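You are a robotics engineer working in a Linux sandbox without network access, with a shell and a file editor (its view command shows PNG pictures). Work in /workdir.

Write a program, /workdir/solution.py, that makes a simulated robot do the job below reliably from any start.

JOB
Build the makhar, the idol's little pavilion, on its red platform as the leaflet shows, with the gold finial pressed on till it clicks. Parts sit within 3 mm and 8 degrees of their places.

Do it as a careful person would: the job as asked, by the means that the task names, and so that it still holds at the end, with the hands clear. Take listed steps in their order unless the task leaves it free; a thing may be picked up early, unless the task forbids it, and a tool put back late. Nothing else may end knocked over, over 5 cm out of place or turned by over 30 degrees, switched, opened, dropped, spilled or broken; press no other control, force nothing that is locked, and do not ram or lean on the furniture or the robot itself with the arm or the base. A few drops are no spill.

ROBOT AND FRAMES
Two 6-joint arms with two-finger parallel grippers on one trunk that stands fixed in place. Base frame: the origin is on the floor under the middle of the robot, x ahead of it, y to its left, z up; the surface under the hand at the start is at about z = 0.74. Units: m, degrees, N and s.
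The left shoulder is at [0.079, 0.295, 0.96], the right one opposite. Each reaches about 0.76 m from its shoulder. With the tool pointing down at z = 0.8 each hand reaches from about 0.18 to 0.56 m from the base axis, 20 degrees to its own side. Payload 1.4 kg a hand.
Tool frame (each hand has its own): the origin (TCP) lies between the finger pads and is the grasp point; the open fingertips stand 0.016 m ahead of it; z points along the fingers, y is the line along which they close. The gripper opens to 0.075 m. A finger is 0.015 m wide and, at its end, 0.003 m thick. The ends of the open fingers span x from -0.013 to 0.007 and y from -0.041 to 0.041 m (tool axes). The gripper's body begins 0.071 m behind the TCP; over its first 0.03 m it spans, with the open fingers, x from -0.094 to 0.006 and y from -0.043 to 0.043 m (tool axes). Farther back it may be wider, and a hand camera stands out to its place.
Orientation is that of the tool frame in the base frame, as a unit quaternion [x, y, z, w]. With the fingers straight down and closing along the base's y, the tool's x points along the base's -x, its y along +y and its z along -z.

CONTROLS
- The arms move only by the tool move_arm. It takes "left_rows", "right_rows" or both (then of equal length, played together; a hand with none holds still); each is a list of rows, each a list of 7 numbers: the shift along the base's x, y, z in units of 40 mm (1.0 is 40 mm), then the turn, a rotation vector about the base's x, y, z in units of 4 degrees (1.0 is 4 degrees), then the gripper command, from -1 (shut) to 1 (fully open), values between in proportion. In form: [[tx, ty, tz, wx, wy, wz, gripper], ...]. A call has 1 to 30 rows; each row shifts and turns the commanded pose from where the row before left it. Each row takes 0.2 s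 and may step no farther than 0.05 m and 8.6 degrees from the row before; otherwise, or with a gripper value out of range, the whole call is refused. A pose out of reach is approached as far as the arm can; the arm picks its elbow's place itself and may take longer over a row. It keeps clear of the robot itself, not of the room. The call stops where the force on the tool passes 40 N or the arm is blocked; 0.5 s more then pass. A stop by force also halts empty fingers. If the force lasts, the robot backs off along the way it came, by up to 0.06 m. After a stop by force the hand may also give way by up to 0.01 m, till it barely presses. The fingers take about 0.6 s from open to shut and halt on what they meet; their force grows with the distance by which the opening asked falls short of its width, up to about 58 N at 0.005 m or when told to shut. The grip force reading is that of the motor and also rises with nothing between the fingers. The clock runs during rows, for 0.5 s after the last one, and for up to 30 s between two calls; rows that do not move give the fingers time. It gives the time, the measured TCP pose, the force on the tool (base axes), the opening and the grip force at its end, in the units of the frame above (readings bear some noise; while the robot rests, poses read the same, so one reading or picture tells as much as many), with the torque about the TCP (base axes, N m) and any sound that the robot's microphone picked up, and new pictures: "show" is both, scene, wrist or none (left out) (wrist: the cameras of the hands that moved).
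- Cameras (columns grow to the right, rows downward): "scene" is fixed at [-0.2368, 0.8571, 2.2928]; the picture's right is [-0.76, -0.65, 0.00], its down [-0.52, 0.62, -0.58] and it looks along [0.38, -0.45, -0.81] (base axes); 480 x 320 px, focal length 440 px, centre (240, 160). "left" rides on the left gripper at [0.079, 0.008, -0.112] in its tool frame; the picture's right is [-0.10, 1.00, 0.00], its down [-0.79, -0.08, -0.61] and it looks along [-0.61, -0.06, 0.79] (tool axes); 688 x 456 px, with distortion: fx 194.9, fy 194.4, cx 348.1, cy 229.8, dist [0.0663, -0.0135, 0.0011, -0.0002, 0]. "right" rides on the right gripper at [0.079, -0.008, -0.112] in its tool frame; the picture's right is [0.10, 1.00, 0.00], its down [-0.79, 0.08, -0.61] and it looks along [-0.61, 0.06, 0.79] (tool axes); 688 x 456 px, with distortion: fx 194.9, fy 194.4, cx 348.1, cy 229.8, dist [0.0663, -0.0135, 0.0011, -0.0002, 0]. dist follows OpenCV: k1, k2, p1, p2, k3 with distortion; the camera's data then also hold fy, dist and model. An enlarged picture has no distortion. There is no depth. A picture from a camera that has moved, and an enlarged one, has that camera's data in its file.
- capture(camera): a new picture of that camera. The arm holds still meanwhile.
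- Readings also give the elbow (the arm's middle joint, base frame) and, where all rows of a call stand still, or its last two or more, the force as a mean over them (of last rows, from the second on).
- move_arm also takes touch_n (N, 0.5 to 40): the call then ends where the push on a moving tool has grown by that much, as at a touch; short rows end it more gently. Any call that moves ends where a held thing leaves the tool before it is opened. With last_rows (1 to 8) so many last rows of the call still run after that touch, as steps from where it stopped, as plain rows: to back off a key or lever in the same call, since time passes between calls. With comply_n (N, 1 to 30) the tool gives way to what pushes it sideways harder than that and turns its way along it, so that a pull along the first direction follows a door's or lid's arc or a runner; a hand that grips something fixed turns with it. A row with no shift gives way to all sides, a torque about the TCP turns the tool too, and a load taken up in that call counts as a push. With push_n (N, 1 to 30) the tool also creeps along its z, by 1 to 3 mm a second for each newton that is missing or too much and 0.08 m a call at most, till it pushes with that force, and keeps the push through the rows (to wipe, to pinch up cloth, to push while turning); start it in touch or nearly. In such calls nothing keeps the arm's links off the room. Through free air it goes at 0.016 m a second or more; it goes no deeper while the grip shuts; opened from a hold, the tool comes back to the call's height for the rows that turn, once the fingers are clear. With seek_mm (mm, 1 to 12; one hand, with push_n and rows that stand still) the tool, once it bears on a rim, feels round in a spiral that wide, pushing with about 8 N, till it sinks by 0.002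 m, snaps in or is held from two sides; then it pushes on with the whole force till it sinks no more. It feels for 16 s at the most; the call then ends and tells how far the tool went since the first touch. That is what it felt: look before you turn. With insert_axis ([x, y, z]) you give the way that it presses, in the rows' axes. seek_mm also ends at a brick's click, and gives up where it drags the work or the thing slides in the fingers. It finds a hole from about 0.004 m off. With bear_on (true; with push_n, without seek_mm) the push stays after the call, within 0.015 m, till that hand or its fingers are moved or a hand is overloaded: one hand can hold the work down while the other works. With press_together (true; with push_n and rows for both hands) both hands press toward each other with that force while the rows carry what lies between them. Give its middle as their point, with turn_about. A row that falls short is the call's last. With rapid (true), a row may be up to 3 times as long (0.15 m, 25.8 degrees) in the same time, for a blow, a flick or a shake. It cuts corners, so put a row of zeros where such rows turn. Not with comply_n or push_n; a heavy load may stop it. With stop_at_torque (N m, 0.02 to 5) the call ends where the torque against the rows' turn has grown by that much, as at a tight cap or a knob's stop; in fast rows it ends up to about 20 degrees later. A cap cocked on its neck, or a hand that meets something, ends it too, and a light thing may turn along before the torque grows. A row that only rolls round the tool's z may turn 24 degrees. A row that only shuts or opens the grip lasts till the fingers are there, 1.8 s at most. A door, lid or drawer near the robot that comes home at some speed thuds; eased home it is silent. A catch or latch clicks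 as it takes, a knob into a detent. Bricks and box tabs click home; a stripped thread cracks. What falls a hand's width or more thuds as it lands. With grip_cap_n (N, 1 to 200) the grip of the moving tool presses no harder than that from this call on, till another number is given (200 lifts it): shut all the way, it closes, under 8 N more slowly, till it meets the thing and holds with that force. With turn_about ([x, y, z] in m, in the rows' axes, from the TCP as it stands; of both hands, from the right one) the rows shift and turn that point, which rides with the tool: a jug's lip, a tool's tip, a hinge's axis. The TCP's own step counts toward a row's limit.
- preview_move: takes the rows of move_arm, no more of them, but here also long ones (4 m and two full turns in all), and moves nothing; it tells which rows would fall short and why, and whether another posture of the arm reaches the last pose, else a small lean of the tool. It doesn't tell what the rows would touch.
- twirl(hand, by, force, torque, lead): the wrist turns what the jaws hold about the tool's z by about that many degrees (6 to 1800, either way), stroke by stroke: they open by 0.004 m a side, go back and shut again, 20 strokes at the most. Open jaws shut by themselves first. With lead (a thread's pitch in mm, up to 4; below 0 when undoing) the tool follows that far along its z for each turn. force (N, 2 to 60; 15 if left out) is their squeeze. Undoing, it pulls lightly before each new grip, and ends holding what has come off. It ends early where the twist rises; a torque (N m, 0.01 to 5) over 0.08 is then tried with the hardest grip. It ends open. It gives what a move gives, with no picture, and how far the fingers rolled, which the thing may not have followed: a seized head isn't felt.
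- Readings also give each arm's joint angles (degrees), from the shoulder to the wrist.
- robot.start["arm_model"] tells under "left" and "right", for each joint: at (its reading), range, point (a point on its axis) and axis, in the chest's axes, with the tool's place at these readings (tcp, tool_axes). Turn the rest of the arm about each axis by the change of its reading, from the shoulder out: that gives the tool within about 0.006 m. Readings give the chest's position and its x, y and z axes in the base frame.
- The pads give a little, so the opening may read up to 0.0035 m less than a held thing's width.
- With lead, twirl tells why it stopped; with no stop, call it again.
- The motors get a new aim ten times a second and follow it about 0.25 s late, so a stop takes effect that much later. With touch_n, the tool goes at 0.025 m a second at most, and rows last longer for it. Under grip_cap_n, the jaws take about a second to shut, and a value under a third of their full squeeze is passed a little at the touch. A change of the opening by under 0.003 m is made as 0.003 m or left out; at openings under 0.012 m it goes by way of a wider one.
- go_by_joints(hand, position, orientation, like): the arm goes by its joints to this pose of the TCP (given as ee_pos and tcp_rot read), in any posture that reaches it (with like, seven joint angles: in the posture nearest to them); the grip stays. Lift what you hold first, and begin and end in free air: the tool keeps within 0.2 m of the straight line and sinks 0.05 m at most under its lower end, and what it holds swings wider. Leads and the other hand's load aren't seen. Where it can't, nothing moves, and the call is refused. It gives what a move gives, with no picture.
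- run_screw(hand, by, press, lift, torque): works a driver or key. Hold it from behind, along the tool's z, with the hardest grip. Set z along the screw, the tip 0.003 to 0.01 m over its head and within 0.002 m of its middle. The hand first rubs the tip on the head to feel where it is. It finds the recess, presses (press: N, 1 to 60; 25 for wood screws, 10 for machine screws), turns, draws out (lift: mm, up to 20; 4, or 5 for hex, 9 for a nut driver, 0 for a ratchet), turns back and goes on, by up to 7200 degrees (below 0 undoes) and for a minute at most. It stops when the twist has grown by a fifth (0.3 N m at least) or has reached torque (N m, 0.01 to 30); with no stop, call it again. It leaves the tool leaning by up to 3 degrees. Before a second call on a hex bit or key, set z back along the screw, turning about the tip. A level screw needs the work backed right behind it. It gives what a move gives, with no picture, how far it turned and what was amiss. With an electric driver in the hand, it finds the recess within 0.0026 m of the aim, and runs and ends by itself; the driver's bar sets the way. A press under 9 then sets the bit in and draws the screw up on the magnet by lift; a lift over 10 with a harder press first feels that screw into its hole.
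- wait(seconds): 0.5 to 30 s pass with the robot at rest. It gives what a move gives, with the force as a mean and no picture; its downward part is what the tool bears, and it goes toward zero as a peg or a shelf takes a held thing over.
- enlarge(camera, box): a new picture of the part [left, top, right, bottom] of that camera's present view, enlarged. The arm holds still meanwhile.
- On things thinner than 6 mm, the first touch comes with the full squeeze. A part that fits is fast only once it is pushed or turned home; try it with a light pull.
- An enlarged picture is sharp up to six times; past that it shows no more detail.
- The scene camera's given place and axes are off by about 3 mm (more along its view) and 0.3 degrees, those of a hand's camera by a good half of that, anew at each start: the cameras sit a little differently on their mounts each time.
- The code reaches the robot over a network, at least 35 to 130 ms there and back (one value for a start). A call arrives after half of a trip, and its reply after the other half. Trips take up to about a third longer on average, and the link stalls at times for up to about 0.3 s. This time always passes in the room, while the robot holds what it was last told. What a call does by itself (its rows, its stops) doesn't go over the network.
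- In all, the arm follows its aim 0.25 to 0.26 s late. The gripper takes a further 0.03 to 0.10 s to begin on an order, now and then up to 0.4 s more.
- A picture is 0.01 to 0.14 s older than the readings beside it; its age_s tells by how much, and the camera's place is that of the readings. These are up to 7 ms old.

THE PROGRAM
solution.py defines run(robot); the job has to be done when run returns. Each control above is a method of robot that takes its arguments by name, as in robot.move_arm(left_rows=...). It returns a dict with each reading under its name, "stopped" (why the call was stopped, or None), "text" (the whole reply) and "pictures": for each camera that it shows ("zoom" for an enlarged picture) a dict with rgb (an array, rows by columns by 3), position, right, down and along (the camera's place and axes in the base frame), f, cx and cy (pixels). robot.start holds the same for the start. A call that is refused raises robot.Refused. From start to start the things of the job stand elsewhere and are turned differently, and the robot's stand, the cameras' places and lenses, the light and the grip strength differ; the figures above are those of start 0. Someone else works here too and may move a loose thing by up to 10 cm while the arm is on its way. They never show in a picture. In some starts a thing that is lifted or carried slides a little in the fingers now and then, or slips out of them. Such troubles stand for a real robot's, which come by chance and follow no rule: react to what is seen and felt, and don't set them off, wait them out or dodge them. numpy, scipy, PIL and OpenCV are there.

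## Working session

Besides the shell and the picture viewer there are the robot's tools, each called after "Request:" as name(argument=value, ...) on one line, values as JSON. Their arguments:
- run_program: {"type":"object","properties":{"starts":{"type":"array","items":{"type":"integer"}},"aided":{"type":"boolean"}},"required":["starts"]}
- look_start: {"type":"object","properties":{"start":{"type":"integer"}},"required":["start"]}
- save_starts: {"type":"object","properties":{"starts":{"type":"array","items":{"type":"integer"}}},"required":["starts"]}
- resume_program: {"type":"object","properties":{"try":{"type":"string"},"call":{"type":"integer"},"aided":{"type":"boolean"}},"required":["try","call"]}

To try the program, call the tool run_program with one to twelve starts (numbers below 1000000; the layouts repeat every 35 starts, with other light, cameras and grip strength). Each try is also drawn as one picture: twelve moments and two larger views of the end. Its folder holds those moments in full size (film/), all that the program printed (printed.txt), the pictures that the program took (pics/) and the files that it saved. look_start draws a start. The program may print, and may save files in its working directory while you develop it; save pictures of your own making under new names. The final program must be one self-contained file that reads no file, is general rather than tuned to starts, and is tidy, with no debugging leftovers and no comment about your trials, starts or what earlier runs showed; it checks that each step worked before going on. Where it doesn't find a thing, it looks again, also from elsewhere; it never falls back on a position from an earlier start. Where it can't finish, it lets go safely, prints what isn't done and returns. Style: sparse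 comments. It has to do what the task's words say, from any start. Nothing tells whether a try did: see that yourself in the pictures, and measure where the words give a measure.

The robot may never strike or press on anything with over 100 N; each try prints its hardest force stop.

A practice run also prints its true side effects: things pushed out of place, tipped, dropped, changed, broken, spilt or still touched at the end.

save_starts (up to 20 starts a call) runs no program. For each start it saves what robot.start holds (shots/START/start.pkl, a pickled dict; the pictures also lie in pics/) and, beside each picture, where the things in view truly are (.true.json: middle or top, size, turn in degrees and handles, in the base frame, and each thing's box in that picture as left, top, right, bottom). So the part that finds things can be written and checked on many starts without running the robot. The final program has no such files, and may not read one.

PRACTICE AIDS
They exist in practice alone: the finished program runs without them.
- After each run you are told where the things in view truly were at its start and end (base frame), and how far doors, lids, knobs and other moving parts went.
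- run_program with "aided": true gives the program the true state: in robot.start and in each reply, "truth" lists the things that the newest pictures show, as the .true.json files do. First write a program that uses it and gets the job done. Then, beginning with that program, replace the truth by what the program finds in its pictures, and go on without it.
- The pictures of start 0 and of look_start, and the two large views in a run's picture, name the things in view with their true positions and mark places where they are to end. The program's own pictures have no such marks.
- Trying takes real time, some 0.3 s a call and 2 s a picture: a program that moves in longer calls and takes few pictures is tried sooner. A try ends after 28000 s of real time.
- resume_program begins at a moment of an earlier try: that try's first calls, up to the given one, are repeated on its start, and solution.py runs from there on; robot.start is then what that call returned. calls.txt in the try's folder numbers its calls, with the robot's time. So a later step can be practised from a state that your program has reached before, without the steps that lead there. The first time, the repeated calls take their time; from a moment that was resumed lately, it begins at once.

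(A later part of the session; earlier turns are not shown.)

View /tmp/a.png

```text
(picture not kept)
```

```bash
cd /workdir; sed -n '1,16p;31,53p;101,137p;280,335p' src/eyes.py | grep -v '# dev$' | cut -c1-200; ls shots | wc -l; ls shots/20 shots/20/pics 2>/dev/null
```

```text
from arms import *

# tool position, heading and lean of the left hand; the right hand's are mirrored
TOUR = [(0.30, 0.28, 1.02, 0, 15), (0.29, 0.09, 1.0, -10, 20), (0.42, 0.14, 1.03, -45, 30), (0.46, 0.34, 1.04, 15, 30),
        (0.36, 0.50, 1.0, 50, 5), (0.27, 0.36, 0.98, -40, -5)]
WIDE = np.array([[70, 0], [618, 363]])
KIT = {"platform": 1, "roof": 1, "rack": 1, "board": 1, "leaflet": 1, "back panel": 1, "arch": 2, "pillar": 4, "beam": 2,
       "railing": 2, "seat": 1, "orange dome": 1, "green dome": 1, "corner dome": 4, "finial": 1}
YELLOWS = ("seat", "corner dome", "finial")
FAMILY = [RED, ORANGE, YELLOW, YELLOW, GREEN, CREAM, WOOD, HOLE, BLACK]
CUBE = box(1, 1, (-1, 1))


def on_table(points):
    return (points[..., 0] > 0.16) & (points[..., 0] < 0.86) & (abs(points[..., 1]) < 0.85)


@lru_cache(None)
def postures(name):
    """Many easy tool poses over the table."""
    q = np.random.default_rng(1).uniform(LOW, HIGH, (60000, 6)) * [0.75, 0.7, 1, 1, 0.6, 0.85]
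    T = forward(BASE[name], q[strain(q) < 0.7])
    return T[(abs(T[:, 2, 3] - 1.02) < 0.2) & (T[:, 0, 3] > 0.18) & (T[:, 2, 2] < 0.2) & (T[:, 0, 2] > -0.5)]


class Eyes:
    def __init__(self, arms):
        self.arms, self.robot, self.world = arms, arms.robot, arms.world
        self.recent, self.moment = [], None
        for hand in self.world.hands.values():
            hand.lens = self.robot.start["pictures"][hand.name]
            hand.mount, hand.mount_known = inv(hand.read) @ camera_pose(hand.lens), False
            hand.finder = Picture(hand.lens, hand.camera)
            hand.gains = white_balance(hand.finder)

    def tour(self, hand):
        side = np.sign(hand.base[1])
        return [tool_pose([x, side * y, z], side * rad(yaw), rad(lean)) for x, y, z, yaw, lean in TOUR]

    def viewpoint(self, hand, bodies, elevation, unlike, distance=0.2, keep_off=None):
        """A tool pose that shows some bodies well, from another side than the places `unlike`."""
        target, now = np.mean([b.centre for b in bodies], 0), hand.T
        tools = np.concatenate([[now], postures(hand.name)])
        cameras = tools @ hand.mount
        to = target - cameras[:, :3, 3]
        x, y, z = np.einsum("nij,ni->jn", cameras[:, :3, :3], unit(to))
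        reach = distance + 0.7 * max(b.shape.radius for b in bodies)
        cost = (np.log(norm(to, axis=1) / reach) / 0.5) ** 2 + 1.5 * x ** 2 + 3 * (y + 0.3) ** 2 + 9 * (z < 0.6)
        cost += ((deg(np.arcsin(-unit(to)[:, 2])) - elevation) / 28) ** 2 + sum(1.5 * (unit(to) @ unit(target - p)) ** 2 for p in unlike)
        q, route = joints(hand.root, tools, stretch=True), self.arms.route(hand)
        cost[1:] += 0.3 + 1.2 * route.length(q[1:], q[0])
        route.others = route.others if keep_off is None else keep_off.reshape(-1, 4)
        order = np.argsort(cost)[:150]
        best = np.inf, None
        for k in order[route.gaps(q[order])[0].min(1) > 0.03]:
            if cost[k] < best[0]:
                hand.T = tools[k]
                best = min(best, (cost[k] + 5 * np.mean([(1 - self.sees(hand, b)[1]) ** 2 for b in bodies]), k))
        hand.T = now
        return best[0], None if best[1] is None else tools[best[1]]

    def visit(self, hand, T):
        """Takes a camera to a pose. If there's no way there, the view from where it got to has to do."""
        hand.jaw = hand.jaw if hand.load else OPEN
        with suppress(Trouble):
            if T is not None and norm(T - hand.T) > 0.01:
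                self.arms.go(hand, T)

    def approach(self, body, elevation=55, distance=0.2):
        """Brings the camera of a free hand to where it shows a body well, from a new side."""
        free = [hand for hand in self.world.hands.values() if not hand.load]
        views = [(*self.viewpoint(hand, [body], elevation, body.views[-3:], distance), hand) for hand in free]
        _, T, hand = min(views, key=lambda view: view[0])
        self.visit(hand, T)
        body.views.append(hand.camera[:3, 3])
        return hand
    def search(self, hand, level=TABLE):
        """Looks for the missing things in what this hand's camera shows now."""
        if "pillar" in self.missing() and self.world.named("rack"):
            self.adopt(hand, list(self.fallen_pillars(hand, level)))
        for turn_, paint in enumerate((RED, WOOD, RED, ORANGE, GREEN, YELLOW)):
            names = [name for name in KIT if FAMILY[SHAPES[name].paint] == paint and (turn_ or name == "platform")]
            for spot, area in self.blobs(hand, paint, level)[:9] if set(names) & set(self.missing()) else ():
                barred = ["rack" if spot[1] > 0 else "board"] + [name for name in FIXTURES if name not in self.missing()]
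                barred += [place[0] for place in RACK_PLACES if not self.world.named("rack")]
                shapes = [SHAPES[name] for name in names if 0.25 < area / SHAPES[name].area < 2.6 and name not in barred]
                if any(s.name in self.missing() for s in shapes) and norm(spot - hand.camera[:3, 3]) < 0.66 + 8 * area:
                    self.identify(hand, spot, shapes)

    def survey(self, needed):
        """Tours the table with the free hands until each needed thing has been seen from two places."""
        for k in range(len(TOUR)):
            for hand in [hand for hand in self.world.hands.values() if not hand.load]:
                if k > (len(needed) > 2) and not needed & set(self.missing()) and all(b.hits > 1 or b.name == "leaflet" for b in self.world.bodies):
                    return
                self.visit(hand, self.tour(hand)[k])
                self.check_mount(hand)
                loose_ = [b for b in self.world.bodies if not b.placed and not isinstance(b.parent, Hand)]
                self.confirm(hand, [b for b in loose_ if b.hits < 3 or b.misses or b.name in ("platform", "roof", "rack")])
                self.search(hand)

    def inspect(self, body):
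        """Tells from close by what a small yellow part is, and which way up."""
        hand = self.approach(body)
        body.misses += 1
        found = self.identify(hand, body.centre, [SHAPES[name] for name in YELLOWS if (name == "seat") == (body.name == "seat")])
        if found:
            found.views, found.hits = body.views, body.hits + 1
        else:
            body.misses -= 1
            self.confirm(hand, [body])

    def take_stock(self, *needed):
        """Searches until the needed things are found: first where they were last, then all over the table."""
        world, needed = self.world, set(needed)
        for again in range(3):
            for body in [b for b in world.bodies if b.doubtful] * 2:
                if body in world.bodies and body.doubtful:
                    hand = self.approach(body, 65, 0.32)
                    self.confirm(hand, {*world.named("platform"), *[body] * (body.hits > 0)})
                    self.search(hand)
                    if body in world.bodies and not body.hits:
                        self.confirm(hand, [body])
            for roof in world.named("roof"):
                if roof.placed and needed & set(self.missing()):
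                    self.search(self.approach(roof, 35), roof.T[2, 3] + 0.006)
            if needed & set(self.missing()):
                self.survey(needed)
            unsure = again and set(YELLOWS) & set(self.missing())
            for body in sorted(world.named(*YELLOWS), key=lambda b: b.centre[1]):
                if body.parent is None and body in world.bodies and not body.doubtful and (unsure or not body.views):
35
shots/20:
pics
start.pkl

shots/20/pics:
000_left.json
000_left.png
000_left.true.json
000_right.json
000_right.png
000_right.true.json
000_scene.json
000_scene.png
000_scene.true.json
```

```bash
cd /workdir && ls && wc -l src/*.py && cmp solution.py keep/solution046.py && echo same
```

```text
exp
keep
pics
runs
shots
solution.py
src
start0
tools
   221 src/arms.py
   338 src/eyes.py
   515 src/job.py
   104 src/kin.py
   233 src/plans.py
   317 src/reach.py
   292 src/shapes.py
   251 src/sight.py
   308 src/world.py
  2579 total
same
```

```bash
cd /workdir && cat src/world.py
```

```text
from sight import *
from scipy.linalg import block_diag


def skew(p):
    return np.array([[0, -p[2], p[1]], [p[2], 0, -p[0]], [-p[1], p[0], 0]])


def about(point, R=np.eye(3)):
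    """Takes a twist about `point`, in the axes R, to one about the room's origin."""
    return np.block([[R, skew(point) @ R], [np.zeros((3, 3)), R]])


def loose(shift, turn):
    """Variances of a twist from its spreads in mm and degrees."""
    return np.r_[np.broadcast_to(shift, 3) * MM, rad(np.broadcast_to(turn, 3))] ** 2


class Body:
    def __init__(self, shape, slots):
        self.shape, self.name, self.slots = shape, shape.name, slots
        self.parent, self.local = None, np.eye(4)
        self.placed, self.hits, self.misses, self.views = False, 0, 0, []

    @property
    def T(self):
        return self.local if self.parent is None else self.parent.T @ self.local

    @property
    def centre(self):
        return apply(self.T, self.shape.centre)

    @property
    def doubtful(self):
        sure = self.placed or self.shape.paint == WOOD or isinstance(self.parent, Hand)
        return self.misses > (self.name in FIXTURES and self.hits > 2) and not sure

    def give(self, amount):
        """Variances of a twist that moves its outer parts by so many mm."""
        return loose(amount, min(deg(amount * MM / self.shape.radius), 10))

    def upsets(self):
        """Poses into which it may have tipped unseen. Seen edge-on, an arch also looks alike either way up."""
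        if self.name == "pillar" and self.parent is None:
            foot = apply(self.T, self.shape.lo[2] * UP)
            return [moved(self.T, foot, np.r_[0.012 * UP, rad(tilt) * way]) for tilt in (10, 24, 40) for way in spokes(4 + tilt // 4)]
        if self.placed or self.shape.round or self.name in FIXTURES:
            return []
        poses = [moved(self.T, self.centre, np.r_[0, 0, 0, tilt * axis]) for axis in self.T[:3, :3].T for tilt in rad([-22, 22])]
        return poses + [self.T @ pose(self.shape.hi[2] * UP) @ turn(X, 180)] * (self.name == "arch")

    def axes(self):
        return about(self.T[:3, 3], np.eye(3) if self.parent is None else self.parent.T[:3, :3])

    def twist(self, size):
        J = np.zeros((6, size)) if self.parent is None else self.parent.twist(size)
        J[:, self.slots] = self.axes()
        return J

    def nudge(self, d):
        self.local = moved(self.local, self.local[:3, 3], d)


class Hand:
    """An arm's readings and a linear model of how its true pose differs from them."""

    # wander, joint zeros, sag, play, the arm's mount, the tool's mount
    WANDER = loose(0.6, 0.12)
    SPREAD = np.r_[WANDER, rad([0.5, 0.8, 0.8, 2.5, 2, 2]) ** 2, rad([0.35] * 5) ** 2, rad([0.04] * 6) ** 2, loose([9, 5, 4], 0.5), loose(3, 1.0)]
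    USUAL = np.r_[np.zeros(12), rad([0.35, 0.15, 0.6, 0.45, 0]), rad([-0.14, -0.04, 0, -0.02, -0.08, -0.03]), np.zeros(4), rad(-0.6), np.zeros(7)]

    def __init__(self, name, slots):
        self.name, self.slots, self.base = name, slots, BASE[name]
        self.error = self.USUAL
        self.q, self.play, self.width = None, np.zeros(6), 0.075
        self.load, self.held, self.mount, self.shunned = None, 0.0, None, []

    @property
    def root(self):
        return self.base + self.error[23:26]

    @property
    def camera(self):
        return self.T @ self.mount

    def take(self, reply):
        self.read = pose(reply[self.name + "_ee_pos"], Rotation.from_quat(reply[self.name + "_tcp_rot"]).as_matrix())
        self.width = reply[self.name + "_width"]
        a = reply[self.name + "_joint angles"]
        way = -1 if self.name == "left" else 1
        q = rad([way * a[0], a[1], a[3], a[4], way * (90 - a[5]), way * a[6]])
        travel = np.zeros(6) if self.q is None else q - self.q
        self.q, self.play = q, np.clip(self.play + travel / rad(0.2), -1, 1)
        self.features = self.terms(q)
        self.nudge(0)
        return abs(travel).max()

    def levers(self, q):
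        """The tool's twist for a turn of each joint, and how much weight each joint bears."""
        elbow, wrist, hub, p, R = frames(self.base, q)
        side = np.array([-np.sin(q[0]), np.cos(q[0]), 0])
        axes = np.array([UP, side, side, side, unit(np.cross(hub - wrist, side)), R[:, 2]])
        pivots = np.array([self.base, self.base + SHOULDER * np.cross(side, UP), elbow, wrist, hub, hub])
        palm = hub + 0.07 * R[:, 2] + 0.01 * R[:, 0]
        weights = np.array([palm, (palm + wrist + elbow) / 3, (palm + wrist) / 2, palm, palm, palm])
        load = (np.cross(weights - pivots, -UP) * axes).sum(1) / [1, 0.3, 0.3, 0.15, 0.1, 0.05]
        return np.vstack([np.cross(axes, p - pivots).T, axes.T]), load

    def terms(self, q):
        (J, load), (p, R) = self.levers(q), frames(self.base, q)[3:]
        return np.hstack([np.eye(6), J, (J * load)[:, 1:], J * self.play, about(self.base - p), about(np.zeros(3), R)])

    def nudge(self, d):
        self.error = self.error + d
        self.T = moved(self.read, self.read[:3, 3], self.features @ self.error)

    def joints_for(self, T, least=11):
        """The joint readings at which the tool truly has the pose T, with the elbow bent by at least so many degrees."""
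        q, read = self.q, T
        for base in (self.root, self.base, self.base, self.base):
            found = joints(base, read, stretch=True, least=least)
            q = np.clip(found, LOW, HIGH)
            read = read @ inv(moved(read, read[:3, 3], self.terms(found) @ self.error)) @ T
        return q

    def twist(self, size):
        J = np.zeros((6, size))
        J[:, self.slots] = about(self.T[:3, 3]) @ self.features
        return J

    def pieces(self):
        return [(PALM, self.T)] + [(FINGERS[way], self.T @ pose([0, way * self.width / 2, 0])) for way in (-1, 1)]


class World:
    """A Kalman filter over the errors of both arms and the poses of all things."""

    def __init__(self):
        self.cov, self.bodies, self.spare = np.zeros((0, 0)), [], []
        self.hands = {name: Hand(name, self.grow(Hand.SPREAD)) for name in HANDS}

    def grow(self, variances):
        n = len(self.cov)
        self.cov = np.pad(self.cov, (0, len(variances)))
        slots = np.arange(n, len(self.cov))
        self.cov[slots, slots] = variances
        return slots

    def add(self, name, T, variances, parent=None):
        body = Body(SHAPES[name], self.spare.pop() if self.spare else self.grow(variances))
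        self.bodies.append(body)
        self.put(body, T, variances, parent)
        return body

    def forget(self, body, heir=None):
        for other in self.bodies:
            if other.parent is body:
                other.parent = heir
        self.bodies.remove(body)
        self.spare.append(body.slots)

    def named(self, *names):
        return [b for b in self.bodies if b.name in names]

    def things(self, *without):
        return [(b.shape, b.T) for b in self.bodies if b not in without] + [(TRUNK, np.eye(4))]

    def other(self, hand):
        return next(h for h in self.hands.values() if h is not hand)

    def put(self, body, T, variances, parent=None):
        body.parent, body.local = parent, T if parent is None else inv(parent.T) @ T
        self.cov[body.slots] = self.cov[:, body.slots] = 0
        self.cov[body.slots, body.slots] = variances

    def attach(self, body, parent):
        """Lets a body ride on another body, a hand or (None) the table from now on."""
        n, T = len(self.cov), body.T
        J = body.twist(n) - (0 if parent is None else parent.twist(n))
        body.parent, body.local = parent, T if parent is None else inv(parent.T) @ T
        change = np.eye(n)
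        change[body.slots] = np.linalg.solve(body.axes(), J)
        self.cov = change @ self.cov @ change.T

    def loosen(self, body, variances, frame=None):
        A = np.eye(6) if frame is None else np.linalg.solve(body.axes(), about(frame[:3, 3], frame[:3, :3]))
        self.cov[np.ix_(body.slots, body.slots)] += (A * variances) @ A.T

    def take(self, reply):
        for hand in self.hands.values():
            travel = hand.take(reply)
            keep = np.exp(-travel / rad(25)) * (0.97 if travel > rad(0.15) else 0.998)
            s = hand.slots[:6]
            self.cov[s] *= keep
            self.cov[:, s] *= keep
            self.cov[s, s] += (1 - keep ** 2) * Hand.WANDER
            hand.error[:6] *= keep
            hand.nudge(0)

    def relative(self, body, other, centre):
        n = len(self.cov)
        return about(-centre) @ (body.twist(n) - (0 if other is None else other.twist(n)))

    def spread(self, body, other=None, centre=None):
        H = self.relative(body, other, body.centre if centre is None else centre)
        return H @ self.cov @ H.T

    def measure(self, body, other, T, info, centre=None):
        """Takes in that `body` was found at T, as seen from `other` where that is believed to be."""
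        seen = T if other is None else inv(other.T) @ T
        centre = body.centre if centre is None else centre
        total = np.zeros(len(self.cov))
        for _ in range(3):
            H = self.relative(body, other, centre)
            gain = self.cov @ H.T @ np.linalg.solve(np.eye(6) + info @ H @ self.cov @ H.T, info)
            step = gain @ (difference(body.T, centre, seen if other is None else other.T @ seen) + H @ total) - total
            total += step
            for thing in self.bodies + list(self.hands.values()):
                thing.nudge(step[thing.slots])
            if abs(step).max() < 0.004:
                break
        self.cov -= gain @ H @ self.cov
        self.cov = (self.cov + self.cov.T) / 2

    def screens(self, hand, point, *without):
        """All that can hide something at `point` from a hand's camera."""
        things = self.things(*without, *[b for b in self.under(point) if b.name != "rack" and not any(w.parent for w in without)])
        for h in self.hands.values():
            things += h.pieces() + ([] if h is hand else [(STALK, h.T)])
        return things

    def sighted(self, body, hand, fit):
        """Takes in a fit. Its distance is only as good as the part's size is known."""
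        ray = np.r_[body.centre - hand.camera[:3, 3], 0, 0, 0] * 0.1 * MM / body.shape.radius
        noise = np.outer(ray, ray) + np.diag(body.give(1.2 if body.shape.paint == WOOD else 0.1) * [1, 1, 1, 4, 4, 4])
        info = np.linalg.solve(np.eye(6) + fit.info @ noise, fit.info)
        d = difference(body.T, body.centre, fit.T)
        for amount in (0.4, 0.8, 1.5, 3, 6, 12):
            if d @ np.linalg.solve(np.eye(6) + info @ self.spread(body, hand), info @ d) < 22:
                break
            self.shake(body, amount)
            self.cov[hand.slots[:6], hand.slots[:6]] += 0.4 * Hand.WANDER * (body.parent is not hand)
            fit.shaken = amount  # dev
        self.measure(body, hand, fit.T, info)
        body.hits, body.misses = body.hits + 1, 0

    def shake(self, body, amount):
        """Allows for a body having moved by about so many mm."""
        if isinstance(body.parent, Hand):
            self.loosen(body, body.give(amount) * [1, 0.02, 1, 0.05, 1, 0.05], body.parent.T)
        else:
            self.loosen(body, body.give(amount) * ([1, 1, 0, 0, 0, 1] if body.name in FIXTURES else 1), pose(body.centre))

    def clamp(self, body, hand, spot, axis):
        """Takes in that the fingers have centred a body at `spot` and lined up its `axis`."""
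        self.shake(body, 1)
        self.attach(body, hand)
        hand.load, hand.held, line = body, hand.width, hand.T[:3, 1]
        self.loosen(body, loose([0, 3, 0], [3, 0, 3]), pose(spot, hand.T[:3, :3]))
        if body.shape.round or body.name == "roof":
            axis = unit(np.cross(np.cross(body.T[:3, 2], line), body.T[:3, 2]))
        d = np.r_[(hand.T[:3, 3] - spot) @ line * line, np.cross(axis, line)]
        across = np.outer(line, line)
        info = block_diag(across / (0.25 * MM) ** 2, (np.eye(3) - across) / rad(3 if "dome" in body.name or body.name == "finial" else 0.6) ** 2)
        self.measure(body, hand, moved(body.T, spot, d), info, spot)

    def track(self, picture, hand, body):
        """Fits a body where it's believed to be; if that fails, farther round and tipped over."""
        picture.T, keep, best = hand.camera, np.eye(6), None
        keep[3:, 3:] -= np.outer(body.T[:3, 2], body.T[:3, 2]) * body.shape.round
        spread, screens = self.spread(body, hand), self.screens(hand, body.centre, body)
        for T, amount, doubt in [(body.T, 0.3, 0), (body.T, 2, 0.08), (body.T, 6, 0.13)] + [(T, 8, 0.18) for T in body.upsets()]:
            fit = picture.fit(body.shape, T, keep @ (spread + np.diag(body.give(amount))) @ keep, screens)
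            taken = any(norm(apply(fit.T, body.shape.centre) - b.centre) < 0.012 for b in self.named(body.name) if b is not body)
            fit.worth = fit.quality - doubt * (1 + (body.placed or body.name == "platform")) - 0.002 * fit.surprise - taken
            fit.guess = T
            best = fit if best is None or fit.worth > best.worth and fit.count > 0.7 * best.count else best
            if best.worth > 0.68 or best.count < 30:
                break
        if best.worth > 0.52 and not np.allclose(best.guess, body.T):
            self.put(body, best.guess, body.give(8), body.parent)
        if body.name == "platform" and body.hits < 6:
            turned = picture.fit(body.shape, best.T @ turn(UP, 180), spread + np.diag(body.give(0.3)), screens)
            if turned.quality > best.quality + 0.03:
                body.local, turned.worth, best = body.local @ turn(UP, 180), best.worth + turned.quality - best.quality, turned
        best.good = bool(best.worth > 0.52)
        if best.good:
            self.sighted(body, hand, best)
        return best

    def under(self, point):
        flat = [b for b in self.named("platform", "rack", "board", "roof") if b.T[2, 3] < max(TABLE + 0.03, point[2] * b.placed)]
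        return [b for b in flat if (abs(apply(inv(b.T), point)) < b.shape.solids[0].hi)[:2].all()]

    def ground(self, point, *without):
        return max([b.T[2, 3] + b.shape.solids[0].hi[2] for b in self.under(point) if b not in without] + [TABLE])

    def rest(self, body):
        """Takes in that a body lies still on its ground, if that agrees with what was seen."""
        if body.shape.round:
            body.local = body.local @ pose(yaw=np.arctan2(body.T[2, 1], body.T[2, 0]))
        middle, noise = apply(body.T, body.shape.middle), loose(0.5, 0.7)[2:5]
        spread = self.spread(body, None, middle)[2:5, 2:5] + np.diag(noise)
        for T in (T @ turn(UP, angle) for T in body.shape.rests for angle in (0, 180)):
            up = body.T[:3, :3] @ T[2, :3]
            d = np.r_[0, 0, self.ground(middle, body) + apply(T, body.shape.middle)[2] - middle[2], np.cross(up, UP)]
            if up[2] > 0 and d[2:5] @ np.linalg.solve(spread, d[2:5]) < 16:
                return self.measure(body, None, moved(body.T, middle, d), np.diag(np.r_[0, 0, 1 / noise, 0]), middle)
```

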